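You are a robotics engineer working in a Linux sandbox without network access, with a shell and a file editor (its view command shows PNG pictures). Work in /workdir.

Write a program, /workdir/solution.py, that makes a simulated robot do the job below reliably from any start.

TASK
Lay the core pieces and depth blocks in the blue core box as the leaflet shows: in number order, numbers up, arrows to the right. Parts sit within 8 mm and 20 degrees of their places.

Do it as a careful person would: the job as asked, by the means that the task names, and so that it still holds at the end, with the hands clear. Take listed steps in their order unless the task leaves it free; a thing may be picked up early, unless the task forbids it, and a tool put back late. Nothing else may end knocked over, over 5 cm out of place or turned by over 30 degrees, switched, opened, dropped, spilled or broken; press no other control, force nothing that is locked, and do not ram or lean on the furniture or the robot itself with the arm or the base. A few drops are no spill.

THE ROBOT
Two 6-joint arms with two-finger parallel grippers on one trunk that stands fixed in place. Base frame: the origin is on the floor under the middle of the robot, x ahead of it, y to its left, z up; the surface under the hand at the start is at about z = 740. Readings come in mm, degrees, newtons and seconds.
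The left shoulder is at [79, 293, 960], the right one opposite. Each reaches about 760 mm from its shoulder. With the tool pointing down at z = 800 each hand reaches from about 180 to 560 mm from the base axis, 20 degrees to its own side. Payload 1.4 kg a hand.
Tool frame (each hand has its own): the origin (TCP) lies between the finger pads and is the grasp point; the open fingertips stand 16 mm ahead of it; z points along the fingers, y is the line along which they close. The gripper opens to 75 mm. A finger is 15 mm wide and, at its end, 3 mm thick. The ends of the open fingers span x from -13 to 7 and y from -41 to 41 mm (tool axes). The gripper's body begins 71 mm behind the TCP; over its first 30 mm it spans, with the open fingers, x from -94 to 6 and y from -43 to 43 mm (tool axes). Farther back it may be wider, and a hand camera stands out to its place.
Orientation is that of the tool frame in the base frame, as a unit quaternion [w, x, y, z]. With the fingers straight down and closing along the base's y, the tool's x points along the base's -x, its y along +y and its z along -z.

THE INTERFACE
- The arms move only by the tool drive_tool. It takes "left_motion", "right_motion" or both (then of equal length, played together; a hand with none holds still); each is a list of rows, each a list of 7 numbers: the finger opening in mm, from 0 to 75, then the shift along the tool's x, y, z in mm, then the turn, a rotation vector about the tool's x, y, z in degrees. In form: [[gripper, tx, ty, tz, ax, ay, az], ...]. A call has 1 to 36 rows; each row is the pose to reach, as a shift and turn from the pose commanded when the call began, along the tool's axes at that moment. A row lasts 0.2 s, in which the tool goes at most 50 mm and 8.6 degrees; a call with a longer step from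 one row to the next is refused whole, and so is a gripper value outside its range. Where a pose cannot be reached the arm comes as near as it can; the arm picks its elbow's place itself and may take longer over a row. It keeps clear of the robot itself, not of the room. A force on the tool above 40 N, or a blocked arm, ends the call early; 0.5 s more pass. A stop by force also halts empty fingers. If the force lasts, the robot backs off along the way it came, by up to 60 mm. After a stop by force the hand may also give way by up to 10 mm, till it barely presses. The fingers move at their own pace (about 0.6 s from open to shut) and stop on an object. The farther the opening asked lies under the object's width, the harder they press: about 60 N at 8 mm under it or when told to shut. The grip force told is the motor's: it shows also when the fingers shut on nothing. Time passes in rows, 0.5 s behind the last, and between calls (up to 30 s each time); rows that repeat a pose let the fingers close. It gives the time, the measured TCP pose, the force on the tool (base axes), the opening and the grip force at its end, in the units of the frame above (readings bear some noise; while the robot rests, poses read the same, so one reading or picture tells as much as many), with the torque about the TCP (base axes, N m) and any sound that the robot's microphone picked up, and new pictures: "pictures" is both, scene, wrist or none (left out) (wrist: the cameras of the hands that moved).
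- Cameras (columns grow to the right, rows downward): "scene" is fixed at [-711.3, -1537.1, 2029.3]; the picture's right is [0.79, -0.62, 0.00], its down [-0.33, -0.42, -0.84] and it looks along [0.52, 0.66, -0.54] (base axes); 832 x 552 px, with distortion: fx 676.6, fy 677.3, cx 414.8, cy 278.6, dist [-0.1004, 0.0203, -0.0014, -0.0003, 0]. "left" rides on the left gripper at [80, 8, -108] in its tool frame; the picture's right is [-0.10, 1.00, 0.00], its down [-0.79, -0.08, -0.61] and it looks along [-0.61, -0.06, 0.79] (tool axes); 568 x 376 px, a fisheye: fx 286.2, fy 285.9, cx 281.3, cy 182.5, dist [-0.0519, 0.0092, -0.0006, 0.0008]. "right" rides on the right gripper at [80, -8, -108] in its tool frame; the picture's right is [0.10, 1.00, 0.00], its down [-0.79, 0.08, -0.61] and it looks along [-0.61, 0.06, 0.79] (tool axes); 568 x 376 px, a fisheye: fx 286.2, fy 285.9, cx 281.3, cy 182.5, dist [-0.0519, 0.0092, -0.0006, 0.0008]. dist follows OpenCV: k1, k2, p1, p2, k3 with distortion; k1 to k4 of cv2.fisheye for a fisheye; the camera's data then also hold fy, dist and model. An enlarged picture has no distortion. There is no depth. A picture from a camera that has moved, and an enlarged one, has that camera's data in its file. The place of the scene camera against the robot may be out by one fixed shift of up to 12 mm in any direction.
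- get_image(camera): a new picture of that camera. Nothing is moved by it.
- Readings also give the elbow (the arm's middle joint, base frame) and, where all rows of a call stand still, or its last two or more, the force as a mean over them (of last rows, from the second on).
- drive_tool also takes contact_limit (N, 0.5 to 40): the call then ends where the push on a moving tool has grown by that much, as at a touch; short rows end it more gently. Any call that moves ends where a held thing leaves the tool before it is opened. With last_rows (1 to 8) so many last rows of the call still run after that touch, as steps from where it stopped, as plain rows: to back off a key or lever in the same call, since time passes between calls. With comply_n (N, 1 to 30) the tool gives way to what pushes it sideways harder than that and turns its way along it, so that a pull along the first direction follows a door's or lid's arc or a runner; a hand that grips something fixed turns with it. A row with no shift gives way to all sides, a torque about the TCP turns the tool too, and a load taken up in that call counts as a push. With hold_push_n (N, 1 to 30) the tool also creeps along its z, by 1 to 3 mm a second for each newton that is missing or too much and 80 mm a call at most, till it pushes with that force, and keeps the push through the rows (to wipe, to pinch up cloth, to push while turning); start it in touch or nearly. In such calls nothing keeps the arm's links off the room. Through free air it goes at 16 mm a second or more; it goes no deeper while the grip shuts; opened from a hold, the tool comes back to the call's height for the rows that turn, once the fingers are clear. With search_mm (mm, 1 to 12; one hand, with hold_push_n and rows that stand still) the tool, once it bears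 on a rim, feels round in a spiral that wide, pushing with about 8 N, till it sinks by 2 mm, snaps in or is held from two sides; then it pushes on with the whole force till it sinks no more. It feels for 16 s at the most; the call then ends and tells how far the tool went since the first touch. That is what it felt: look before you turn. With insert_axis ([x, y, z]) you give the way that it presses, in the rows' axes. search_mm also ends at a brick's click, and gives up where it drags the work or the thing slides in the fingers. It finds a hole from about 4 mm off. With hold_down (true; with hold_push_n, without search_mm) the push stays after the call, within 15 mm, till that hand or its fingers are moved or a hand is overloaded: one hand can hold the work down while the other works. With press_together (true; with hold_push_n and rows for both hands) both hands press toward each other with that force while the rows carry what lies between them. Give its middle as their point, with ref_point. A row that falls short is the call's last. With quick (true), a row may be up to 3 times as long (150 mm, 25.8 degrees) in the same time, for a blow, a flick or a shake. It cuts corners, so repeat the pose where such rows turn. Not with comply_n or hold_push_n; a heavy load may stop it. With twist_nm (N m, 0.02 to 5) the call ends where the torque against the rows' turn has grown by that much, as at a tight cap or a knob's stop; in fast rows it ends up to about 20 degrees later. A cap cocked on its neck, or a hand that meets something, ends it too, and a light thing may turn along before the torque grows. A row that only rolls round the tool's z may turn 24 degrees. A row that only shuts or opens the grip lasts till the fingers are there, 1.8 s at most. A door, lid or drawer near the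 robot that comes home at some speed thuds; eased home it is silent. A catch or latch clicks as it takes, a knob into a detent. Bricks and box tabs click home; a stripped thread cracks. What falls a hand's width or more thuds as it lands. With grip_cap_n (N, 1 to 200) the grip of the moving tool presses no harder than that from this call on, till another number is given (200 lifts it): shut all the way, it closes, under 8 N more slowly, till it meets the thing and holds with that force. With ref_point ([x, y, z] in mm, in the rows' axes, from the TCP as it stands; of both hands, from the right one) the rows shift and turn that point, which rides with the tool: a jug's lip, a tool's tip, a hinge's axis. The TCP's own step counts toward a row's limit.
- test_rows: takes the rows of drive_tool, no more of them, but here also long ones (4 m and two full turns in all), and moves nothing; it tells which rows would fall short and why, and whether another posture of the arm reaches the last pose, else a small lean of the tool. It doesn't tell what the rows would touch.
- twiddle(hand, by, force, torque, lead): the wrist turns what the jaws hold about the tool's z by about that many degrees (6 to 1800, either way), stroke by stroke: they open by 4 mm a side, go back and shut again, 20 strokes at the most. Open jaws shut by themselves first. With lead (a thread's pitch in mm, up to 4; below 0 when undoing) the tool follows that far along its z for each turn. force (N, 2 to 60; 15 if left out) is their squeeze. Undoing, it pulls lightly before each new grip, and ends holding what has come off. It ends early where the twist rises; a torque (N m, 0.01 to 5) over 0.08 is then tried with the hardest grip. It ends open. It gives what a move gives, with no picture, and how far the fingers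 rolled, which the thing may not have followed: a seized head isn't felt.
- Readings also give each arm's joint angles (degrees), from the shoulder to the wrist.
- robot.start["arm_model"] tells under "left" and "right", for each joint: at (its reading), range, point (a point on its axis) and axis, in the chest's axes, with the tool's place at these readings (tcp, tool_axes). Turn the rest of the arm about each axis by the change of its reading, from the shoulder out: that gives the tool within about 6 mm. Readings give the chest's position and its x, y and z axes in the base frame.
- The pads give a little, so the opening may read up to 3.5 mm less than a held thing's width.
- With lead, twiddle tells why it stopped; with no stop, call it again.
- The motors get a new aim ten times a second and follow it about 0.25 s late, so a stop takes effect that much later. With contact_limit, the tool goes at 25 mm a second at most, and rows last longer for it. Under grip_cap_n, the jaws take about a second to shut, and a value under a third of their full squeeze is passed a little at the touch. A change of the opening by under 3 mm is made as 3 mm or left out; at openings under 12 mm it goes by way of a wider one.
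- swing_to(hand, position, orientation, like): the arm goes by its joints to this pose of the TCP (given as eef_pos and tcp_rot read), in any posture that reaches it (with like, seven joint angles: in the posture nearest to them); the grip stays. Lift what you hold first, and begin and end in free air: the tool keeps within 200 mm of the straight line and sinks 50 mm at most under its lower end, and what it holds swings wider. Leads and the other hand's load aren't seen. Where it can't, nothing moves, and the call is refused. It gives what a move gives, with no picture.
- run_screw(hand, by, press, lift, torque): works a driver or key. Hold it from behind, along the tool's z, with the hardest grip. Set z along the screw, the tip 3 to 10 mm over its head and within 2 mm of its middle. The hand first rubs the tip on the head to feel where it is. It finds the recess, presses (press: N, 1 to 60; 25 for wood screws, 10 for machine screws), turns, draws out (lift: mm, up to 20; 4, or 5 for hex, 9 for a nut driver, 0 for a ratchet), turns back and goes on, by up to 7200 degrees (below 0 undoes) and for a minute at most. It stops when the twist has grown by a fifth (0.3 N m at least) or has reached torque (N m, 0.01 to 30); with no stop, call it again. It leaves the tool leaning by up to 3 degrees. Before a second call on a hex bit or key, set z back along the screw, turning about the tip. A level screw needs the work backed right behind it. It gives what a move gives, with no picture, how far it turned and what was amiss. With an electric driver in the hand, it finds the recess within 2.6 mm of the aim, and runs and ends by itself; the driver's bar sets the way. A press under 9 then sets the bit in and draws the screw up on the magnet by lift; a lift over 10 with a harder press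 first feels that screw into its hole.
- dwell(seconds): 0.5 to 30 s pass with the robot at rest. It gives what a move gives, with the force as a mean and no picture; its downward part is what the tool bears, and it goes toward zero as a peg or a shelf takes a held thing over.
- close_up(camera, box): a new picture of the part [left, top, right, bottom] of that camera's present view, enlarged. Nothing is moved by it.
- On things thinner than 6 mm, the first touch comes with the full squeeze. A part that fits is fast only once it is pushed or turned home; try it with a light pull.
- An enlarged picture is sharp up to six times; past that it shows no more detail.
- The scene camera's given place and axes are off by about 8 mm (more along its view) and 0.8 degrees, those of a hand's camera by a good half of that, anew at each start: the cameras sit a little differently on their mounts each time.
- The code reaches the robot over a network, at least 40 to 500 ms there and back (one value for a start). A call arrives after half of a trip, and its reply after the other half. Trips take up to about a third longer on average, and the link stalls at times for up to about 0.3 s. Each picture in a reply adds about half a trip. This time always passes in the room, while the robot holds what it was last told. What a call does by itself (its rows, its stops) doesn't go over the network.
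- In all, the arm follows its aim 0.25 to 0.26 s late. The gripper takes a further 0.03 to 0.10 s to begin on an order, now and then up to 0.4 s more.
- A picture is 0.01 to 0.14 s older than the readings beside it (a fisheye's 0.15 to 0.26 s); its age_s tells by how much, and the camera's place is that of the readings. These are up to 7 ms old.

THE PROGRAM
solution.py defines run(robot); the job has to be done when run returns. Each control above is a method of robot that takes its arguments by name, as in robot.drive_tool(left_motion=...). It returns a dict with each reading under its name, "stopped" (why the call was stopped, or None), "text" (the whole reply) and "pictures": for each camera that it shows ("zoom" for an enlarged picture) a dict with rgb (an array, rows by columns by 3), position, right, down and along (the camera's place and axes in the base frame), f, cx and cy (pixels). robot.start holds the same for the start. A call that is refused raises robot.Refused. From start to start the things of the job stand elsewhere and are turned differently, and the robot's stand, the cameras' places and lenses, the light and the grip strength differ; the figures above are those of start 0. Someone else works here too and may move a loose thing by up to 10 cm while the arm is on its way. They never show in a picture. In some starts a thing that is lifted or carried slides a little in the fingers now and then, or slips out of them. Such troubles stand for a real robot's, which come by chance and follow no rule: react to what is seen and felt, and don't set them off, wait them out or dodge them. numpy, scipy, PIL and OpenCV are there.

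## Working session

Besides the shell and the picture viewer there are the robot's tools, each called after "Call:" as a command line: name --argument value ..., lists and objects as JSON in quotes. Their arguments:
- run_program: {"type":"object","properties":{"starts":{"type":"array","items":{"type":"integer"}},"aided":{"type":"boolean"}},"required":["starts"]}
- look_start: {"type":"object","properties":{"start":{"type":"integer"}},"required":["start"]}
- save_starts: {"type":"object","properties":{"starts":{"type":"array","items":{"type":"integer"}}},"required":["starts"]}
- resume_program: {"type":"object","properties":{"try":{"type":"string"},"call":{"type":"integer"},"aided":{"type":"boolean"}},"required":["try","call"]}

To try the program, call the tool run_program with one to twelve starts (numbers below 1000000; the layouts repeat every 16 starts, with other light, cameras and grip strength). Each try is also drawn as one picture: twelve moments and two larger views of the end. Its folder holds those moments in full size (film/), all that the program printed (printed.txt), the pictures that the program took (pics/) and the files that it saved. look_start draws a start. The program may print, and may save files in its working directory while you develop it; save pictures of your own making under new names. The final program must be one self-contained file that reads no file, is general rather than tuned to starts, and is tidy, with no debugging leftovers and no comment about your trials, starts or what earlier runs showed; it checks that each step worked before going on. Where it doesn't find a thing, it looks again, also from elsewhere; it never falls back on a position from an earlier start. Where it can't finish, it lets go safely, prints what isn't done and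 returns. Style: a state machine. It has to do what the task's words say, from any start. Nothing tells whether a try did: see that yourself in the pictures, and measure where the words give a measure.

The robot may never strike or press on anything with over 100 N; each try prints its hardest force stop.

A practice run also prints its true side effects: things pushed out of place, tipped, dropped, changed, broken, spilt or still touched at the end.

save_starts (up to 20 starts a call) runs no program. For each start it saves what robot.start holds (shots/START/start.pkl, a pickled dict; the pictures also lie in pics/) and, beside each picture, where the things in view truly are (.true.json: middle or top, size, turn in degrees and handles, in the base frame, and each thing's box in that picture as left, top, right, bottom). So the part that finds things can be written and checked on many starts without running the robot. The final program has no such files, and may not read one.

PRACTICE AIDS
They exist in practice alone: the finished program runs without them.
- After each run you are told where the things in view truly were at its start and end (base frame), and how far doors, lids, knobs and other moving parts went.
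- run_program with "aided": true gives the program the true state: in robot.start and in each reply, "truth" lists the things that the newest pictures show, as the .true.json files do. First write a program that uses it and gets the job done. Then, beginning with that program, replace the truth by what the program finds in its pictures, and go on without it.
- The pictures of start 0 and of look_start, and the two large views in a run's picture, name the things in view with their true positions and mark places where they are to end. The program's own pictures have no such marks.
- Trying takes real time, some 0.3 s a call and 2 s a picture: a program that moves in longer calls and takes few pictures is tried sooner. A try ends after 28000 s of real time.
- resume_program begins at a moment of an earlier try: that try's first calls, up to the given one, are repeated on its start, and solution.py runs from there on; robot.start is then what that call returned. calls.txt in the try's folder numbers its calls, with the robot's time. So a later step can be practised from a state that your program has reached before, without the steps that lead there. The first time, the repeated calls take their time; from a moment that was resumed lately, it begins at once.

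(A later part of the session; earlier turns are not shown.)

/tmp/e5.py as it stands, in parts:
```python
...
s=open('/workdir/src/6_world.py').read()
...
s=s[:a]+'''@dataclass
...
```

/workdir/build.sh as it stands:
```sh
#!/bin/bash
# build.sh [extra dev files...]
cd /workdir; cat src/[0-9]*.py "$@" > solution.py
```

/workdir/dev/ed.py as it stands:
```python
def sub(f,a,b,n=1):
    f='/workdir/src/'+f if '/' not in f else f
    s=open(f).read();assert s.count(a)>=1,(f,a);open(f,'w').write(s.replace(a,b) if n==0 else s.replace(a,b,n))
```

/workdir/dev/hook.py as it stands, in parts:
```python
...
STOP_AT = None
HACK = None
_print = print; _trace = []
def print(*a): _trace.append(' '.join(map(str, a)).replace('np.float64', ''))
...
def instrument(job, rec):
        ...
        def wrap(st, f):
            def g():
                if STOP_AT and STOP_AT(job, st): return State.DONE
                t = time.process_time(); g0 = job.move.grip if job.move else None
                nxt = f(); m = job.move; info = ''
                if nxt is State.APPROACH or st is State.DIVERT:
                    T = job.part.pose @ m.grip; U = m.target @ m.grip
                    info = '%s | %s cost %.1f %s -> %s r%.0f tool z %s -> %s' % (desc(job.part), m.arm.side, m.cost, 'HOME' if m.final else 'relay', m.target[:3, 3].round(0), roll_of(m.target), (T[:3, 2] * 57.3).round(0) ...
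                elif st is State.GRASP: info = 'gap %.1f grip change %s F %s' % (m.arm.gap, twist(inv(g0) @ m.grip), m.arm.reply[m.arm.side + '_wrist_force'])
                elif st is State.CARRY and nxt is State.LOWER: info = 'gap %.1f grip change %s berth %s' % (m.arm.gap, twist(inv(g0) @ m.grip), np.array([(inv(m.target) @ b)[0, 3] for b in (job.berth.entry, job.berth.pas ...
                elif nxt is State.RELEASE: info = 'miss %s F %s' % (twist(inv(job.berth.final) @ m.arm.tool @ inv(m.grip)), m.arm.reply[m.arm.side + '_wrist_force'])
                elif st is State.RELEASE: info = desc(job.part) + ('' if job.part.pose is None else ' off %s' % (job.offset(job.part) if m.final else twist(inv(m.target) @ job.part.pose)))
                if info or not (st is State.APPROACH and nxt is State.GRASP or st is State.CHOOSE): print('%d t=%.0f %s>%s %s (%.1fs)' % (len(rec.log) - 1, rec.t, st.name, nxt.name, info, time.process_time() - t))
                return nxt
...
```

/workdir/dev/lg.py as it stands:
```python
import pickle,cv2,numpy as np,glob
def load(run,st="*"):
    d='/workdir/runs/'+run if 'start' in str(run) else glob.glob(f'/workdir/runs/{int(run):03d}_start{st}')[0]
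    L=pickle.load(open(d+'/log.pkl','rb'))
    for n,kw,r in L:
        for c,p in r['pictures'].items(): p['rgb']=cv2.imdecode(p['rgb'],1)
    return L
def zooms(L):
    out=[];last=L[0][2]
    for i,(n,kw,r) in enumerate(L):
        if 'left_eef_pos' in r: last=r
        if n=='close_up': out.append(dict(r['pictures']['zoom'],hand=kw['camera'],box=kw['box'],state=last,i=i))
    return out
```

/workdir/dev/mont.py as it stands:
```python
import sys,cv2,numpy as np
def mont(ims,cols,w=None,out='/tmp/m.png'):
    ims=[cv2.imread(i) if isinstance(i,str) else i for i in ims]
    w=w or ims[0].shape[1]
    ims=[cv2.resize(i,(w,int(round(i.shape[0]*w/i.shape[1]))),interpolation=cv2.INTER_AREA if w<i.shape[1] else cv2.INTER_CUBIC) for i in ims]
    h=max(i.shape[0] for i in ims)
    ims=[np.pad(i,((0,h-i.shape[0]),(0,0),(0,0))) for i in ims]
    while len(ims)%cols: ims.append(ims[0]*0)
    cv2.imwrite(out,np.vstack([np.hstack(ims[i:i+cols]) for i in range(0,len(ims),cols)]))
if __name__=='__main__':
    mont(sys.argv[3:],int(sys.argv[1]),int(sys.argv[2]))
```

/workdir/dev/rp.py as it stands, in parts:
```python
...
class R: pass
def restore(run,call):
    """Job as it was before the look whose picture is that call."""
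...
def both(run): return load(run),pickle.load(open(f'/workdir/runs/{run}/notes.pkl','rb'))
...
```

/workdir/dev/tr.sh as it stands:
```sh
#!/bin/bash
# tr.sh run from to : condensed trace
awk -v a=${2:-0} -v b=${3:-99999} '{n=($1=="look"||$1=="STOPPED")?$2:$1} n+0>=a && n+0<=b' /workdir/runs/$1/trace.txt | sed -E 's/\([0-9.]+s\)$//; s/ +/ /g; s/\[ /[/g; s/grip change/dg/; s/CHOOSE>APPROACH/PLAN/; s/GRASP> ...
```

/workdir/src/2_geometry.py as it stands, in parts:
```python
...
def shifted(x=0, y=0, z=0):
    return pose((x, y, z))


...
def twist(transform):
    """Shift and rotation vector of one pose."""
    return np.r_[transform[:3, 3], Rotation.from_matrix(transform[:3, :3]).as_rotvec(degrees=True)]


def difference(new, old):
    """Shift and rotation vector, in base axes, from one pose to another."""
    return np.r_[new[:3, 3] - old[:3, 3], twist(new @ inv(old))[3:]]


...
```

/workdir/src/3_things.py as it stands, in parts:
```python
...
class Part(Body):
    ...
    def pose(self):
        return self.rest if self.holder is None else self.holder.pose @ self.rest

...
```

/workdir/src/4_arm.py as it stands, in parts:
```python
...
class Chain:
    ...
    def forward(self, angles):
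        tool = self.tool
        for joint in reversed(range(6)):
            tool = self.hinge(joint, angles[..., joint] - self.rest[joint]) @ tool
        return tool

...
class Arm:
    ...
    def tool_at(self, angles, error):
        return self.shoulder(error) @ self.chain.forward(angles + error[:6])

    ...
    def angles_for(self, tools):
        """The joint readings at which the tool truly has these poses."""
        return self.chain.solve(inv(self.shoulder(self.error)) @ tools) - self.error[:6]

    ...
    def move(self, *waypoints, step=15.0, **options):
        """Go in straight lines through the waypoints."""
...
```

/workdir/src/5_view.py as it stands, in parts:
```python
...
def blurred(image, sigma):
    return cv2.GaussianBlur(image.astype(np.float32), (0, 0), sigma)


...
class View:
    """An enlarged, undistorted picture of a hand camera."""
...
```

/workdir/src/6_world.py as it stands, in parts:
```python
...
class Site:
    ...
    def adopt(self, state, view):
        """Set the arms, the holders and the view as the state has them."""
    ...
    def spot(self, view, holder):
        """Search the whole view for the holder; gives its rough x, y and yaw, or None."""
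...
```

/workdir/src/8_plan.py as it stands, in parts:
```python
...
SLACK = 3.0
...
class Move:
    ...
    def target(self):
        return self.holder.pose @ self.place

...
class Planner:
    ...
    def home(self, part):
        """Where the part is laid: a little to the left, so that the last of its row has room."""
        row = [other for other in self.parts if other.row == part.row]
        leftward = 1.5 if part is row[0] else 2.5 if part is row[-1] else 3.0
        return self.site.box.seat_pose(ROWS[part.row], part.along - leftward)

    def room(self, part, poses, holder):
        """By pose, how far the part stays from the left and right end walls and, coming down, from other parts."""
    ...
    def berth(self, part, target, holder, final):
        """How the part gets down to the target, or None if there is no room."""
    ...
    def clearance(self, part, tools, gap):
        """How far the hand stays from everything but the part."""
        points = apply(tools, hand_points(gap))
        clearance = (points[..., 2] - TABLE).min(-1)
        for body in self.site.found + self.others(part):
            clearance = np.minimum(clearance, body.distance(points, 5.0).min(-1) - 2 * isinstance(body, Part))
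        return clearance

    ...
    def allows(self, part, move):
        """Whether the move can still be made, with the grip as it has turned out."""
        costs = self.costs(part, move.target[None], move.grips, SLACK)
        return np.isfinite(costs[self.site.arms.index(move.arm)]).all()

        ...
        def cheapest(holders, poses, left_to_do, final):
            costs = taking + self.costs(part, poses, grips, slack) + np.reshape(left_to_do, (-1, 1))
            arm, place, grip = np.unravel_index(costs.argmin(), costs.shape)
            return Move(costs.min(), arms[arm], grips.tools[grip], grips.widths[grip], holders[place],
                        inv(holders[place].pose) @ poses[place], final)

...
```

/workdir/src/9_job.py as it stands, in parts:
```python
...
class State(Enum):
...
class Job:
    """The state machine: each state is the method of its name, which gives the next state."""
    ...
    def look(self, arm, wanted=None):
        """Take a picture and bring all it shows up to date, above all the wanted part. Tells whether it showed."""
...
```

```bash
cd /workdir; cat dev/rp.py; grep -E "look (7[0-9]|8[0-9]|19[0-9]|20[0-9]|21[0-9]|22[0-9]) " runs/012_start6/trace.txt | cut -c1-200; W=190 dev/tr.sh 012_start6 150 192
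```

```text
from dv import *
class R: pass
def restore(run,call):
    """Job as it was before the look whose picture is that call."""
    L=load(run) if isinstance(run,str) else run[0]; N=pickle.load(open(f'/workdir/runs/{run}/notes.pkl','rb')) if isinstance(run,str) else run[1]
    n=[n for n in N if n[0]<=call][-1]
    r=R();r.start=L[0][2];job=Job(r);s=job.site
    s.state,s.covariance=n[2].copy(),n[3].copy();s.placed=[s.holders[i] for i in n[4]]
    for a in job.arms:
        a.reply=[x[2] for x in L[:call] if 'left_eef_pos' in x[2]][-1];a.error=s.state[s.slots[a]];a.knows_fingers=s.covariance[s.slots[a][12],s.slots[a][12]]<4
        a.picture=lambda box:L[call][2]['pictures']['zoom']
    for h in s.placed:
        x,y,w=s.state[s.slots[h]];h.pose=pose((x,y,TABLE),(0,0,w))
    for p,(rest,h) in zip(job.parts,n[5]): p.rest=rest;p.holder=None if h is None else s.holders[h]
    arm=job.arms[n[1]=='right']
    if n[6] is not None:
        job.holding=True;job.part=job.parts[n[6][0]];job.move=Move(0,arm,n[6][1],42,None,None,True)
    w=n[7]
    if isinstance(w,tuple): w=n[6][0] if n[6] is not None else None
    return job,arm,None if w is None else job.parts[w]
def both(run): return load(run),pickle.load(open(f'/workdir/runs/{run}/notes.pkl','rb'))
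if __name__=='__main__':
    run=both(sys.argv[1]);ims=[]
    for c in map(int,sys.argv[2:]):
        job,arm,w=restore(run,c);before={p:desc(p) for p in job.parts};t=time.time();v=job.take_view(arm);job.take_view=lambda a:v;ok=job.look(arm,w)
        print(c,'FAIL' if not job.located else ok,'doubt',[p.mark for p in job.doubted],'%.1fs'%(time.time()-t),'; '.join(desc(p) for p in job.parts if p.sighted_in is not None or (p.pose is None and before[p]!=desc(p))))
        ims.append(draw(v,job.site.found+job.parts,2 if len(sys.argv)<5 else 1.25,str(c)))
    mont(ims,1 if len(sys.argv)<5 else 2)
   look 73 left [0.93, 0.87] [-1.1 -0.6  0.2] 0.3s  1:[431.1  52.6 769.4] y91 r-0 p-0
   look 76 left [0.92] [ 0.5 -0.2  0.2] 0.2s  
   look 82 left [0.95, 0.76] [-0.8 -0.7 -1. ] 0.2s  
   look 84 left [0.84, 0.83] [-0.6  0.8  0.1] 0.4s  
   look 89 left [0.81, 0.85] [-0.4 -0.3  0.2] 0.3s  
   look 193 left [0.92, 0.8] [-0.2  0.1  0.1] 0.2s  
   look 198 right [0.94, 0.69] [0.9 0.1 0.8] 0.4s  DOUBT 3
   look 206 right [0.94, 0.74] [-1.8  0.5 -1.2] 0.3s  
   look 208 right [0.83, 0.68] [-0.3  0.3  0.1] 0.4s  
   look 213 right [0.83, 0.7] [ 0.2 -1.3 -0. ] 0.4s  
   look 215 right [0.87, 0.64] [-0.3 -1.  -0.1] 0.4s  
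   look 217 right [0.86, 0.77] [ 0.2 -0.3  0.6] 0.3s  
   look 222 right [0.94, 0.73] [-0.9 -0.8 -0.9] 0.2s  
   look 224 right [0.85, 0.77] [-0.1  0.2 -0.2] 0.3s  
   look 229 right [0.87, 0.79] [ 0.1 -0.2 -0.1] 0.3s  
154 GRASP gap 41.7 dg [-0.1 -0. 0.2 0.6 0.3 -0. ] F [-2.0, 0.8, 0.5] 
 STOPPED 155 stopped in row 4 (right hand): the held thing left the tool; the commanded pose is now the measured one
156 CARRY>CHOOSE 
 look 158 right [0.83] [0.4 -0.2 0.4] 0.4s 3:[380.4 -359.8 765. ] y-90 r-0 p-0
158 SEARCH>CHOOSE 
158 PLAN 3:[380.4 -359.8 765. ] y-90 r-0 p-0 | right cost 4.9 HOME -> [573. -15. 769.] r0  [8. 16.] -> [8. 16.] 
166 GRASP gap 42.0 dg [0.1 0. 0.4 0.2 -0. -0. ] F [1.6, -0.9, -0.3] 
169 CARRY gap 42.0 dg [-0.7 -0.2 0.3 -0.3 -0.9 0.1] berth [7.3 7.3] 
174 LOWER miss [-1.2 1.9 4.1 0.2 -0. 0. ] F [-5.9, -2.0, -1.3] 
177 REL 3:[574.1 -14.4 769.3] y-90 r-7 p0 off [-2.9 -0.1 0. -7.4 -0. -0.1] 
177 PLAN 4:[383.6 429.2 765. ] y-90 r-0 p0 | left cost 10.9 relay -> [439. -79. 769.] r0  [0. 23.] -> [-0. -23.] 
185 GRASP gap 41.7 dg [0.2 -0. 0.2 -0.6 0.1 -0. ] F [0.5, -0.3, -0.1] 
188 CARRY gap 41.7 dg [1.6 0. -0.4 0. 0.1 0.3] berth [0. 0.] 
190 LOWER miss [-1. -0.3 0.6 0.1 0.1 -0.1] F [0.4, -0.5, -1.8] 
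```

```bash
cd /workdir/dev; cat dv.py; cat > d1.py <<'E'
from rp import *
run=both('012_start6')
for c in (82,206,222,240,305):
    job,arm,w=restore(run,c);g0=job.move.grip.copy();job.look(arm,w);pl=job.planner
    m=job.move;m.holder=job.site.box;m.place=inv(m.holder.pose)@pl.home(w)
    b=pl.berth(w,m.target,m.holder,True)
    t=m.target@m.grip
    print(c,w.mark,'berth',b is not None,'allows',pl.allows(w,m),'dg',twist(inv(g0)@m.grip),'clear',pl.clearance(w,t,48), pl.clearance(w,m.target@g0,48),'q',arm.angles_for(np.stack([t,shifted(z=80)@t])))
    offs=np.arange(-8,16.1,2);print(pl.room(w,pose(offs[:,None]*m.holder.pose[:3,0])@m.target,m.holder))
E
python d1.py
```

```text
import sys;sys.path.insert(0,'/workdir')
from solution import *
from builtins import print
import pickle,time,json,glob
from mont import mont
from lg import load,zooms
np.set_printoptions(suppress=True,precision=1,linewidth=200)
def draw(view,bodies,k=2,txt=''):
    im=cv2.resize(view.rgb[...,::-1],None,fx=k,fy=k,interpolation=cv2.INTER_CUBIC)
    m=cv2.resize(view.free,None,fx=k,fy=k);cv2.drawContours(im,cv2.findContours((m>.5).astype(np.uint8),cv2.RETR_LIST,cv2.CHAIN_APPROX_SIMPLE)[0],-1,(0,255,255))
    bodies=[b for b in bodies if b.pose is not None]
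    for b in bodies:
        P,D=view.edges(b,b.pose,[o for o in bodies if o is not b or isinstance(b,Holder)])
        for u in (view.project(P)+.5)*k-.5: cv2.circle(im,tuple((u*8).round().astype(int).tolist()),8,(255,0,255) if isinstance(b,Holder) else (0,255,0) if b.holder else (0,0,255),-1,cv2.LINE_AA,3)
    cv2.putText(im,txt,(5,25),0,.8,(0,0,255),2)
    return im
def yaw(T): return np.degrees(np.arctan2(T[1,0],T[0,0]))
def desc(p):
    if p.pose is None: return p.mark+':?'
    T=p.pose;return '%s:%s y%.0f r%.0f p%.0f%s'%(p.mark,T[:3,3].round(1),yaw(T),np.degrees(np.arctan2(T[2,1],T[2,2])),np.degrees(np.arcsin(T[2,0])),'' if p.holder else ' LOOSE')
82 1 berth True allows False dg [-0.4  0.1  0.7 -1.  -0.3 -0.1] clear 0.5043105158601762 0.7971153870897538 q [[ 12.2  66.4  47.4  62.6  90.3 100.3]
 [ 12.2  65.8  30.3  80.3  90.3 100.3]]
[[ 17.8  19.8  21.8  23.8  25.8  27.8  29.8  31.8  33.8  35.8  37.8  39.8  41.8]
 [247.4 245.4 243.4 241.4 239.4 237.4 235.4 233.4 231.4 229.4 227.4 225.4 223.4]
 [-10.2  -8.2  -6.2  -4.3  -2.4  -0.4   1.5   3.5   5.5   7.5   9.5  11.5  12. ]]
206 4 berth True allows False dg [-0.6  0.4 -0.1  1.6  0.1 -0.4] clear 0.3866018677940488 -0.40957197856280203 q [[ 18.4  66.   47.4  56.5  89.9 108.6]
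 [ 18.3  65.3  30.4  74.1  89.9 108.5]]
[[237.  239.  241.  243.  245.  247.  249.  251.  253.  255.  257.  259.  261. ]
 [ 12.9  10.9   8.9   6.9   4.9   2.9   0.9  -1.1  -3.1  -5.1  -7.1  -9.1 -11.1]
 [ -4.8  -3.   -1.3   0.4   2.3   4.2   6.    7.9   9.8  11.6  12.   12.   12. ]]
222 4 berth True allows False dg [-0.   0.4  0.4  2.6 -0.4  0.1] clear 0.29744433732592057 -0.5012982336731042 q [[ 15.8  68.5  44.1  58.3  81.7 106.2]
 [ 15.7  69.   24.9  77.   81.6 106.1]]
[[237.  239.  241.  243.  245.  247.  249.  251.  253.  255.  257.  259.  261. ]
 [ 12.9  10.9   8.9   6.9   4.9   2.9   0.9  -1.1  -3.1  -5.1  -7.1  -9.1 -11.1]
 [ -4.6  -2.7  -1.1   0.6   2.5   4.4   6.3   8.1  10.   11.9  12.   12.   12. ]]
240 4 berth True allows False dg [-1.1  0.6  0.3  3.5 -0.4  0.7] clear 0.2750712926998773 -0.38171190438074376 q [[ 15.5  71.   38.9  62.5  81.8 106.3]
 [ 15.4  74.2  14.4  83.9  81.8 106.2]]
[[237.  239.  241.  243.  245.  247.  249.  251.  253.  255.  257.  259.  261. ]
 [ 12.9  10.9   8.9   7.    5.    3.    1.   -1.   -3.   -5.   -7.   -9.1 -11. ]
 [ -4.5  -2.7  -1.1   0.7   2.6   4.5   6.3   8.2  10.1  11.9  12.   12.   12. ]]
305 4 berth True allows True dg [-1.1  0.5 -0.5  2.1 -0.5  0.1] clear 0.48748665863306684 -0.809532999993074 q [[ 15.7  66.9  47.1  56.   81.8 106. ]
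 [ 15.6  65.8  31.   73.2  81.8 105.9]]
[[237.  239.  241.  243.  245.  247.  249.  251.  253.  255.  257.  259.  261. ]
 [ 13.   11.    9.    7.    5.    3.    1.   -1.   -3.   -5.   -7.   -9.  -11. ]
 [ -3.5  -1.6   0.3   2.2   4.    5.9   7.8   9.7  11.5  12.   12.   12.   12. ]]
```

```bash
cd /workdir/dev; cat ed.py; cat > e1.py <<'E'
from ed import sub
sub('4_arm','''    def margin(self, angles):''','''    def eased(self, angles):
        """The angles with the elbow bent enough: the tool keeps its attitude, but may fall a little short."""
        lack = (self.limits[2, 0] - angles[..., 2]).clip(0)
        return angles + np.multiply.outer(lack, (0, -0.5, 1, -0.5, 0, 0))

    def margin(self, angles):''')
sub('4_arm','''self.chain.forward(self.angles_for(inv(self.drift) @ np.array(tools)))''','''self.chain.forward(self.chain.eased(self.angles_for(inv(self.drift) @ np.array(tools))))''')
sub('8_plan','''shifted(z=80) @ tools]))''','''shifted(z=35 if slack else 80) @ tools]))''')
sub('8_plan','''    def allows(self, part, move):
        """Whether the move can still be made, with the grip as it has turned out."""
        costs = self.costs(part, move.target[None], move.grips, SLACK)
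        return np.isfinite(costs[self.site.arms.index(move.arm)]).all()
''','''    def adapt(self, part, move):
        """Suit the move to the grip as it has turned out, by the least roll. Tells whether it can still be made."""
        places = (self.homes(part)[0] if move.final else move.target @ pose(turn=np.outer(ROLLS[:3], (1, 0, 0))))
        places = np.vstack([[move.target], places])
        possible = np.isfinite(self.costs(part, places, move.grips, SLACK)[self.site.arms.index(move.arm), :, 0])
        move.place = inv(move.holder.pose) @ places[possible.argmax()]
        return possible.any()
''')
sub('8_plan','''    def room(self, part, poses, holder):''','''    def homes(self, part):
        """The poses in which the part may be laid, a core piece also a little rolled, and a cost for each."""
        rolls = ROLLS[:1] if part.is_block else ROLLS
        return self.home(part) @ pose(turn=np.outer(rolls, (1, 0, 0))), (rolls / 4) ** 2

    def room(self, part, poses, holder):''')
sub('8_plan','''        rolls = np.array([0] if part.is_block else [0, 4, -4, 8, -8], float)
        homes = self.home(part) @ pose(turn=np.outer(rolls, (1, 0, 0)))
        moves = [cheapest([box] * len(homes), homes, (rolls / 4) ** 2, True)] if homeward else []
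''','''        moves = [cheapest([box] * len(ROLLS), *self.homes(part), True)] if homeward else []
''')
sub('8_plan','''SLACK = 3.0
''','''SLACK = 3.0
ROLLS = np.array([0.0, 4, -4, 8, -8])
''')
sub('9_job','''            self.berth = self.planner.berth(part, move.target, move.holder, move.final)
''','''            possible = self.planner.adapt(part, move)
            self.berth = self.planner.berth(part, move.target, move.holder, move.final)
''')
sub('9_job','''not self.planner.allows(part, move):''','''not possible:''')
E
python e1.py; cd ..; grep -n "^STOP_AT" dev/hook.py; cat dev/t3b.py
```

```text
def sub(f,a,b,n=1):
    f='/workdir/src/'+f if '/' not in f else f
    s=open(f).read();assert s.count(a)>=1,(f,a);open(f,'w').write(s.replace(a,b) if n==0 else s.replace(a,b,n))
6:STOP_AT = None
from t3 import *
for st in map(int,sys.argv[1:]):
    job=world(st);t=time.time();out=[]
    while job.choose() is State.APPROACH and len(out)<40:
        m=job.move;p=job.part;U=m.target@m.grip
        out.append('%s:%s%.1f%s'%(p.mark,m.arm.side[0],m.cost,('r%.0f'%job_r if abs(job_r:=twist(inv(job.planner.home(p))@m.target)[3])>1 else '') if m.final else '>'+'BLR'[job.site.holders.index(m.holder)]));p.put(m.target,m.holder)
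    print(st,'%.0fs'%(time.time()-t),len(out),sum(map(job.is_home,job.parts)),' '.join(out),flush=True)Traceback (most recent call last):
  File "/workdir/dev/e1.py", line 2, in <module>
    sub('4_arm','''    def margin(self, angles):''','''    def eased(self, angles):
    ~~~^^^^^^^^^^^^^^^^^^^^^^^^^^^^^^^^^^^^^^^^^^^^^^^^^^^^^^^^^^^^^^^^^^^^^^^^^^^^
            """The angles with the elbow bent enough: the tool keeps its attitude, but may fall a little short."""
            ^^^^^^^^^^^^^^^^^^^^^^^^^^^^^^^^^^^^^^^^^^^^^^^^^^^^^^^^^^^^^^^^^^^^^^^^^^^^^^^^^^^^^^^^^^^^^^^^^^^^^^
    ...<2 lines>...
    
    
        def margin(self, angles):''')
        ^^^^^^^^^^^^^^^^^^^^^^^^^^^^^
  File "/workdir/dev/ed.py", line 3, in sub
    s=open(f).read();assert s.count(a)>=1,(f,a);open(f,'w').write(s.replace(a,b) if n==0 else s.replace(a,b,n))
      ~~~~^^^
FileNotFoundError: [Errno 2] No such file or directory: '/workdir/src/4_arm'
```

```bash
cd /workdir/dev; sed -i "s|f='/workdir/src/'+f if '/' not in f else f|f='/workdir/src/'+f.replace('.py','')+'.py' if '/' not in f else f|" ed.py; python e1.py; cd ..; python - <<'E'
import sys;sys.path.insert(0,'dev')
from ed import sub
sub('/workdir/dev/hook.py',"if STOP_AT and STOP_AT(job, st): return State.DONE","if STOP_AT and STOP_AT(job, st) or len(rec.log) > MAX_CALLS: return State.DONE")
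sub('/workdir/dev/hook.py',"HACK = None","HACK = None\nMAX_CALLS = 1000")
E
./build.sh dev/hook.py; cd dev; python - <<'E'
from rp import *
run=both('012_start6')
for c in (82,206,222,240,305):
    job,arm,w=restore(run,c);g0=job.move.grip.copy();job.look(arm,w);pl=job.planner
    m=job.move;m.holder=job.site.box;m.place=inv(m.holder.pose)@pl.home(w);t0=m.target
    print(c,pl.adapt(w,m),twist(inv(t0)@m.target))
    for z in (0,31,55,80):
        t=shifted(z=z)@m.target@m.grip;q=arm.angles_for(t);print('  ',z,q,difference(arm.tool_at(arm.chain.eased(q),arm.error),t))
E
timeout 500 python t3b.py 6 2
```

```text
82 True [ 0. -0.  0.  0.  0.  0.]
   0 [ 12.2  66.4  47.4  62.6  90.3 100.3] [-0. -0. -0.  0.  0.  0.]
   31 [ 12.2  64.8  43.4  68.2  90.3 100.3] [-0. -0. -0.  0.  0.  0.]
   55 [ 12.2  64.5  38.6  73.4  90.3 100.3] [-0. -0. -0.  0.  0.  0.]
   80 [ 12.2  65.8  30.3  80.3  90.3 100.3] [-0.9  0.2 -0.1  0.   0.   0. ]
206 True [ 0.  0.  0.  0.  0. -0.]
   0 [ 18.4  66.   47.4  56.5  89.9 108.6] [-0.  0.  0.  0. -0.  0.]
   31 [ 18.4  64.4  43.3  62.1  89.9 108.5] [-0.  0.  0.  0. -0.  0.]
   55 [ 18.4  64.1  38.5  67.2  89.9 108.5] [-0.  0.  0.  0. -0.  0.]
   80 [ 18.3  65.3  30.4  74.1  89.9 108.5] [-0.9 -0.3 -0.1  0.  -0.   0. ]
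222 True [ 0.  0.  0.  0.  0. -0.]
   0 [ 15.8  68.5  44.1  58.3  81.7 106.2] [-0.  0. -0.  0. -0. -0.]
   31 [ 15.8  67.   40.   63.9  81.7 106.1] [-0.  0. -0.  0. -0. -0.]
   55 [ 15.7  66.9  34.8  69.2  81.7 106.1] [-0.  0. -0.  0. -0. -0.]
   80 [ 15.7  69.   24.9  77.   81.6 106.1] [-3.7 -1.  -0.3  0.  -0.  -0. ]
240 True [ 0. -0.  0.  0.  0. -0.]
   0 [ 15.5  71.   38.9  62.5  81.8 106.3] [-0.  0. -0.  0. -0. -0.]
   31 [ 15.5  70.1  33.7  68.7  81.8 106.2] [-0.  0. -0.  0. -0. -0.]
   55 [ 15.5  71.2  26.   75.3  81.8 106.2] [-3.2 -0.9 -0.1  0.  -0.  -0. ]
   80 [ 15.4  74.2  14.4  83.9  81.8 106.2] [-9.1 -2.5 -0.8  0.  -0.  -0. ]
305 True [-0.  0.  0.  0.  0.  0.]
   0 [ 15.7  66.9  47.1  56.   81.8 106. ] [-0.  0. -0.  0. -0. -0.]
   31 [ 15.7  65.2  43.4  61.4  81.8 106. ] [-0.  0. -0.  0. -0. -0.]
   55 [ 15.7  64.8  38.7  66.5  81.8 106. ] [-0.  0. -0.  0. -0. -0.]
   80 [ 15.6  65.8  31.   73.2  81.8 105.9] [-0.5 -0.1 -0.1  0.  -0.  -0. ]
6 19s 26 16 12.0:l3.5 1:r9.1>B 1:l5.1r4 2:l11.9>L 2:l3.8 3:r7.5r4 4:l12.8>B 4:r9.8>R 4:r3.9r4 5:r5.7>B 5:l0.3 6:l0.4 12.4:r4.7>B 12.4:l2.1 7:l5.9r4 8:r0.1 10:r9.5>B 10:l3.2>L 12:l8.2>B 12:r3.2>R 9:l0.0 10:l0.0 12.7:l0.0 11:r0.4 12:r0.0 12.9:r0.0
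2 15s 23 16 12.0:l0.0 1:r3.9>B 1:l0.5 2:l1.2 3:r6.4>B 3:l3.1r4 4:l10.6>B 4:r5.4r4 5:r2.9>B 5:l0.0 6:l0.0 12.4:r3.0>B 12.4:l0.2 7:l1.2 8:r0.6 10:r5.3>B 10:l2.9>L 9:l0.0 10:l0.0 12.7:l0.1 11:r0.7 12:l0.3 12.9:r0.0
```

Call:
run_program --starts '[18,17,20,21]'

```text
start 18: the program ran to its end; ended at 980 s after 387 calls; force stops 0; side effects: none; picture: runs/013_start18/film.png
truly, at the start (base frame, mm): core box middle [466.0, 94.0, 770.0], turned -86.0 degrees; green depth block middle [406.0, 367.0, 766.0], turned -90.0 degrees; sandstone core piece middle [474.0, -192.0, 765.0], turned -90.0 degrees; sandstone core piece middle [542.0, 481.0, 765.0], turned 90.0 degrees; sandstone core piece middle [339.0, -315.0, 765.0], turned 85.0 degrees; mudstone core piece middle [338.0, 487.0, 765.0], turned -90.0 degrees; mudstone core piece middle [542.0, -298.0, 765.0], turned 90.0 degrees; mudstone core piece middle [474.0, 372.0, 765.0], turned -90.0 degrees; yellow depth block middle [406.0, -231.0, 766.0], turned 180.0 degrees; limestone core piece middle [406.0, 480.0, 765.0], turned -90.0 degrees; limestone core piece middle [474.0, -300.0, 765.0], turned -90.0 degrees; limestone core piece middle [338.0, 371.0, 765.0], turned 90.0 degrees; shale core piece middle [542.0, -183.0, 765.0], turned -90.0 degrees; orange depth block middle [474.0, 483.0, 766.0], turned -90.0 degrees; shale core piece middle [338.0, -182.0, 765.0], turned 90.0 degrees; shale core piece middle [542.0, 372.0, 765.0], turned -90.0 degrees
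truly, at the end (base frame, mm): core box middle [466.0, 94.0, 770.0], turned -86.0 degrees; green depth block middle [527.0, 250.0, 770.0], turned -86.0 degrees; sandstone core piece middle [530.0, 201.0, 769.0], turned -86.0 degrees; sandstone core piece middle [534.0, 132.0, 769.0], turned -86.0 degrees; sandstone core piece middle [542.0, 51.0, 769.0], turned -86.0 degrees; mudstone core piece middle [546.0, -21.0, 769.0], turned -86.0 degrees; mudstone core piece middle [461.0, 212.0, 769.0], turned -86.0 degrees; mudstone core piece middle [464.0, 150.0, 769.0], turned -86.0 degrees; yellow depth block middle [469.0, 102.0, 770.0], turned -85.0 degrees; limestone core piece middle [473.0, 41.0, 769.0], turned -86.0 degrees; limestone core piece middle [478.0, -31.0, 769.0], turned -86.0 degrees; limestone core piece middle [392.0, 213.0, 769.0], turned -86.0 degrees; shale core piece middle [396.0, 153.0, 769.0], turned -86.0 degrees; orange depth block middle [401.0, 107.0, 770.0], turned -86.0 degrees; shale core piece middle [407.0, 46.0, 769.0], turned -86.0 degrees; shale core piece middle [409.0, -15.0, 769.0], turned -87.0 degrees
home 16 along [0, 1, 0, -3, -2, 1, -1, -1, -3, -4, 1, 0, -2, -2, -3, -4] max [4.4 2.5 0.2 3.6 2.2 0.8] moves 23 failed looks 0 stops 1 searches 1 diverts 0 calls 388 ['The core piece 5 slipped out of the hand.', 'All parts lie in the box as the leaflet shows.']

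start 17: the program ran to its end; ended at 910 s after 330 calls; force stops 0; side effects: none; picture: runs/013_start17/film.png
truly, at the start (base frame, mm): core box middle [391.0, -50.0, 770.0], turned -91.0 degrees; green depth block middle [306.0, 217.0, 766.0], turned -90.0 degrees; sandstone core piece middle [374.0, -342.0, 765.0], turned -90.0 degrees; sandstone core piece middle [442.0, 331.0, 765.0], turned 90.0 degrees; sandstone core piece middle [238.0, -454.0, 765.0], turned -90.0 degrees; mudstone core piece middle [238.0, 337.0, 765.0], turned -90.0 degrees; mudstone core piece middle [442.0, -448.0, 765.0], turned 90.0 degrees; mudstone core piece middle [374.0, 222.0, 765.0], turned -90.0 degrees; yellow depth block middle [306.0, -337.0, 766.0], turned -90.0 degrees; limestone core piece middle [306.0, 330.0, 765.0], turned -90.0 degrees; limestone core piece middle [374.0, -450.0, 765.0], turned -90.0 degrees; limestone core piece middle [238.0, 221.0, 765.0], turned 90.0 degrees; shale core piece middle [442.0, -333.0, 765.0], turned -90.0 degrees; orange depth block middle [374.0, 333.0, 766.0], turned -90.0 degrees; shale core piece middle [238.0, -332.0, 765.0], turned 90.0 degrees; shale core piece middle [442.0, 222.0, 765.0], turned -90.0 degrees
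truly, at the end (base frame, mm): core box middle [391.0, -50.0, 770.0], turned -91.0 degrees; green depth block middle [464.0, 104.0, 770.0], turned -90.0 degrees; sandstone core piece middle [461.0, 54.0, 769.0], turned -91.0 degrees; sandstone core piece middle [461.0, -17.0, 769.0], turned -91.0 degrees; sandstone core piece middle [461.0, -100.0, 769.0], turned -91.0 degrees; mudstone core piece middle [460.0, -170.0, 769.0], turned -91.0 degrees; mudstone core piece middle [395.0, 71.0, 769.0], turned -90.0 degrees; mudstone core piece middle [392.0, 6.0, 769.0], turned -91.0 degrees; yellow depth block middle [394.0, -40.0, 770.0], turned -90.0 degrees; limestone core piece middle [394.0, -106.0, 769.0], turned -90.0 degrees; limestone core piece middle [391.0, -177.0, 769.0], turned -91.0 degrees; limestone core piece middle [326.0, 77.0, 769.0], turned -91.0 degrees; shale core piece middle [325.0, 18.0, 769.0], turned -91.0 degrees; orange depth block middle [325.0, -29.0, 770.0], turned -90.0 degrees; shale core piece middle [325.0, -91.0, 769.0], turned -90.0 degrees; shale core piece middle [322.0, -152.0, 769.0], turned -91.0 degrees
home 16 along [-1, -1, 0, -1, -2, -1, 0, -2, -1, -2, -1, -1, -4, -3, -5, -3] max [4.8 2.4 0.2 2.8 1.8 0.9] moves 19 failed looks 0 stops 1 searches 1 diverts 0 calls 331 ['The core piece 7 slipped out of the hand.', 'All parts lie in the box as the leaflet shows.']

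start 20: the program ran to its end; ended at 897 s after 311 calls; force stops 0; side effects: none; picture: runs/013_start20/film.png
truly, at the start (base frame, mm): core box middle [371.0, -12.0, 770.0], turned -92.0 degrees; green depth block middle [306.0, 267.0, 766.0], turned -90.0 degrees; sandstone core piece middle [374.0, -292.0, 765.0], turned -90.0 degrees; sandstone core piece middle [442.0, 381.0, 765.0], turned 90.0 degrees; sandstone core piece middle [238.0, -404.0, 765.0], turned -90.0 degrees; mudstone core piece middle [238.0, 387.0, 765.0], turned -90.0 degrees; mudstone core piece middle [442.0, -398.0, 765.0], turned 90.0 degrees; mudstone core piece middle [374.0, 272.0, 765.0], turned -90.0 degrees; yellow depth block middle [306.0, -287.0, 766.0], turned -90.0 degrees; limestone core piece middle [306.0, 380.0, 765.0], turned -90.0 degrees; limestone core piece middle [374.0, -400.0, 765.0], turned -90.0 degrees; limestone core piece middle [238.0, 271.0, 765.0], turned 90.0 degrees; shale core piece middle [442.0, -283.0, 765.0], turned -90.0 degrees; orange depth block middle [374.0, 383.0, 766.0], turned -90.0 degrees; shale core piece middle [238.0, -282.0, 765.0], turned 90.0 degrees; shale core piece middle [442.0, 272.0, 765.0], turned -90.0 degrees
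truly, at the end (base frame, mm): core box middle [372.0, -12.0, 770.0], turned -92.0 degrees; green depth block middle [447.0, 137.0, 770.0], turned -92.0 degrees; sandstone core piece middle [446.0, 89.0, 769.0], turned -92.0 degrees; sandstone core piece middle [443.0, 18.0, 769.0], turned -92.0 degrees; sandstone core piece middle [442.0, -64.0, 769.0], turned -92.0 degrees; mudstone core piece middle [438.0, -135.0, 769.0], turned -92.0 degrees; mudstone core piece middle [379.0, 108.0, 769.0], turned -92.0 degrees; mudstone core piece middle [375.0, 44.0, 769.0], turned -92.0 degrees; yellow depth block middle [376.0, -3.0, 770.0], turned -92.0 degrees; limestone core piece middle [372.0, -67.0, 769.0], turned -92.0 degrees; limestone core piece middle [370.0, -139.0, 769.0], turned -92.0 degrees; limestone core piece middle [309.0, 115.0, 769.0], turned -92.0 degrees; shale core piece middle [310.0, 56.0, 769.0], turned -92.0 degrees; orange depth block middle [306.0, 8.0, 770.0], turned -91.0 degrees; shale core piece middle [304.0, -53.0, 769.0], turned -92.0 degrees; shale core piece middle [301.0, -115.0, 769.0], turned -93.0 degrees
home 16 along [1, 0, 0, 0, -1, -1, 0, -1, -1, -2, 0, -1, -1, -2, -1, -3] max [3.1 2.2 0.2 3.9 1.5 1.2] moves 18 failed looks 0 stops 0 searches 1 diverts 0 calls 312 ['All parts lie in the box as the leaflet shows.']

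start 21: the program ran to its end; ended at 42 s after 17 calls; force stops 0; side effects: none; picture: runs/013_start21/film.png
truly, at the start (base frame, mm): core box middle [438.0, -7.0, 770.0], turned -83.0 degrees; green depth block middle [356.0, 267.0, 766.0], turned -90.0 degrees; sandstone core piece middle [424.0, -292.0, 765.0], turned -90.0 degrees; sandstone core piece middle [492.0, 381.0, 765.0], turned 90.0 degrees; sandstone core piece middle [288.0, -404.0, 765.0], turned -90.0 degrees; mudstone core piece middle [288.0, 387.0, 765.0], turned -90.0 degrees; mudstone core piece middle [492.0, -398.0, 765.0], turned 90.0 degrees; mudstone core piece middle [424.0, 272.0, 765.0], turned -90.0 degrees; yellow depth block middle [356.0, -287.0, 766.0], turned -90.0 degrees; limestone core piece middle [356.0, 380.0, 765.0], turned -90.0 degrees; limestone core piece middle [424.0, -400.0, 765.0], turned -90.0 degrees; limestone core piece middle [288.0, 271.0, 765.0], turned 90.0 degrees; shale core piece middle [492.0, -283.0, 765.0], turned -90.0 degrees; orange depth block middle [424.0, 383.0, 766.0], turned -90.0 degrees; shale core piece middle [288.0, -282.0, 765.0], turned 90.0 degrees; shale core piece middle [492.0, 272.0, 765.0], turned -90.0 degrees
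truly, at the end (base frame, mm): core box middle [438.0, -7.0, 770.0], turned -83.0 degrees; green depth block middle [356.0, 267.0, 766.0], turned -90.0 degrees; sandstone core piece middle [424.0, -292.0, 765.0], turned -90.0 degrees; sandstone core piece middle [492.0, 381.0, 765.0], turned 90.0 degrees; sandstone core piece middle [288.0, -404.0, 765.0], turned -90.0 degrees; mudstone core piece middle [288.0, 387.0, 765.0], turned -90.0 degrees; mudstone core piece middle [492.0, -398.0, 765.0], turned 90.0 degrees; mudstone core piece middle [424.0, 272.0, 765.0], turned -90.0 degrees; yellow depth block middle [356.0, -287.0, 766.0], turned -90.0 degrees; limestone core piece middle [356.0, 380.0, 765.0], turned -90.0 degrees; limestone core piece middle [424.0, -400.0, 765.0], turned -90.0 degrees; limestone core piece middle [288.0, 271.0, 765.0], turned 90.0 degrees; shale core piece middle [492.0, -283.0, 765.0], turned -90.0 degrees; orange depth block middle [424.0, 383.0, 766.0], turned -90.0 degrees; shale core piece middle [288.0, -282.0, 765.0], turned 90.0 degrees; shale core piece middle [492.0, 272.0, 765.0], turned -90.0 degrees
home 0 along [99, 99, 99, 99, 99, 99, 99, 99, 99, 99, 99, 99, 99, 99, 99, 99] max [99. 99. 99. 99. 99. 99.] moves 0 failed looks 0 stops 0 searches 0 diverts 0 calls 18 ['The box was not found.', 'Not in place: depth block 12.0, core piece 1, core piece 2, core piece 3, core piece 4, core piece 5, core piece 6, depth block 12.4, core piece 7, core piece 8, core piece 9, core piece 10, depth block 12.7, core piece 11, core piece 12, depth block 12.9']
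```

```bash
cd /workdir; cat runs/013_start21/trace.txt | cut -c1-200 | head; cat dev/s6.py; ls runs/013_start21 runs/013_start21/pics
```

```text
The box was not found.
15 t=33 SURVEY>FINISH  (1.8s)
Not in place: depth block 12.0, core piece 1, core piece 2, core piece 3, core piece 4, core piece 5, core piece 6, depth block 12.4, core piece 7, core piece 8, core piece 9, core piece 10, depth blo
17 t=42 FINISH>DONE  (0.0s)
12.0:? 
1:? 
2:? 
3:? 
4:? 
5:? 
# replay the survey pictures of a run through the present filter
from rp import *
from builtins import print
for name in sys.argv[1:]:
    L,N=both(name);r=R();r.start=L[0][2];job=Job(r);s=job.site;out=[];last={}
    con=s.conclude
    def c2(v,f): last['f']=f;return con(v,f)
    s.conclude=c2
    looks={n[0] for n in N};stage={a:0 for a in job.arms}
    for c,(n,kw,rep) in enumerate(L[:60]):
        if n=='drive_tool':
            for a in job.arms: a.reply=rep
        if n!='close_up': continue
        a=job.arms[kw['camera']=='right'];v=View(a,rep['pictures']['zoom']);nxt=[x for x in L[c+1:c+2]][0]
        if kw['box']==FINGERTIPS: ok=s.learn_fingers(v);stage[a]=2;out.append('%d F%d'%(c,ok));continue
        if c in looks or nxt[0]=='close_up':
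            if len(out)>17: break
            ok=s.locate(v,[])[0] if not(c in looks) else None
            if c in looks: job.take_view=lambda arm:v;job.look(a);ok=job.located
        else: ok=s.discover(v,s.box if stage[a]==0 else s.holders[1+job.arms.index(a)],job.parts,False)
        out.append('%d%s%s'%(c,'' if ok else '!',np.round(list(last['f'].shares.values()),2).tolist()))
    print(name,' '.join(out));print('   ',s.state[34:43],job.arms[0].error[6:9],job.arms[1].error[6:9])
runs/013_start21:
calls.txt
film
film.png
log.pkl
notes.pkl
pics
printed.txt
solution.py
trace.txt

runs/013_start21/pics:
000_left.json
000_left.png
000_right.json
000_right.png
000_scene.json
000_scene.png
004_zoom.json
004_zoom.png
007_zoom.json
007_zoom.png
009_zoom.json
009_zoom.png
012_zoom.json
012_zoom.png
014_zoom.json
014_zoom.png
017_zoom.json
017_zoom.png
020_zoom.json
020_zoom.png
```

View /workdir/runs/013_start21/film.png

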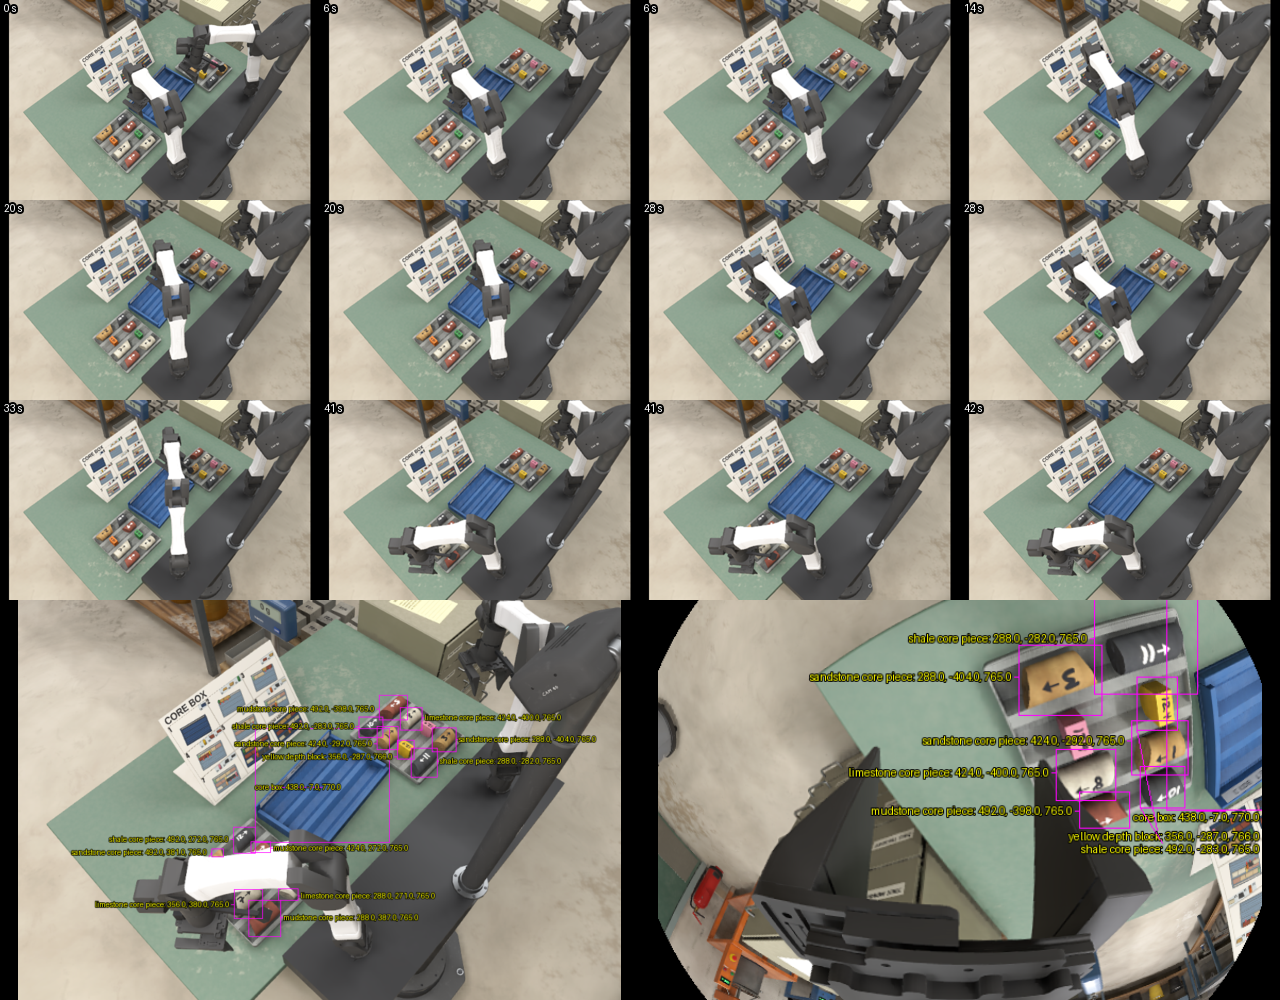

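```bash
cd /workdir/dev; cat mont.py; cat > d2.py <<'E'
from rp import *
L=load(sys.argv[1]);r=R();r.start=L[0][2];job=Job(r);s=job.site;ims=[]
PAL=np.array([(90,160,90),(200,80,0),(150,150,150),(60,170,230),(40,40,170),(255,255,255),(60,60,60),(0,255,0),(0,255,255),(0,120,255),(200,100,255)],np.uint8)
for c,(n,kw,rep) in enumerate(L[:int(sys.argv[2])]):
    if n=='close_up':
        a=job.arms[kw['camera']=='right'];v=View(a,rep['pictures']['zoom']);s.adopt(s.state,v)
        logs=np.log(blurred(v.rgb,1.2)+8)
        print(c,s.spot(v,s.box),np.bincount(v.labels.ravel(),minlength=11)*100//v.labels.size, v.rgb.shape)
        ims+=[v.rgb[...,::-1].copy(),PAL[v.labels]]
mont(ims[:6],2)
E
python d2.py 013_start21 20
```

```text
import sys,cv2,numpy as np
def mont(ims,cols,w=None,out='/tmp/m.png'):
    ims=[cv2.imread(i) if isinstance(i,str) else i for i in ims]
    w=w or ims[0].shape[1]
    ims=[cv2.resize(i,(w,int(round(i.shape[0]*w/i.shape[1]))),interpolation=cv2.INTER_AREA if w<i.shape[1] else cv2.INTER_CUBIC) for i in ims]
    h=max(i.shape[0] for i in ims)
    ims=[np.pad(i,((0,h-i.shape[0]),(0,0),(0,0))) for i in ims]
    while len(ims)%cols: ims.append(ims[0]*0)
    cv2.imwrite(out,np.vstack([np.hstack(ims[i:i+cols]) for i in range(0,len(ims),cols)]))
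if __name__=='__main__':
    mont(sys.argv[3:],int(sys.argv[1]),int(sys.argv[2]))
3 [450. -60. -90.] [41 19 13  1  1  8 13  0  0  0  0] (568, 568, 3)
5 [445. -10. -90.] [37 18 16  1  1 11 13  0  0  0  0] (568, 568, 3)
7 [455. -55. -90.] [42 21  9  1  1  7 15  0  0  0  0] (568, 568, 3)
9 [450. -70. -90.] [45 12 11  1  0 11 14  0  0  0  0] (568, 568, 3)
11 [455.   5. -90.] [25 36 11  1  1  8 15  0  0  0  0] (568, 568, 3)
13 [440.  -5. -85.] [35 15 18  1  3 13 11  0  0  0  0] (568, 568, 3)
15 [465. -50. -90.] [35 22 10  2  0 11 14  0  0  0  0] (568, 568, 3)
```

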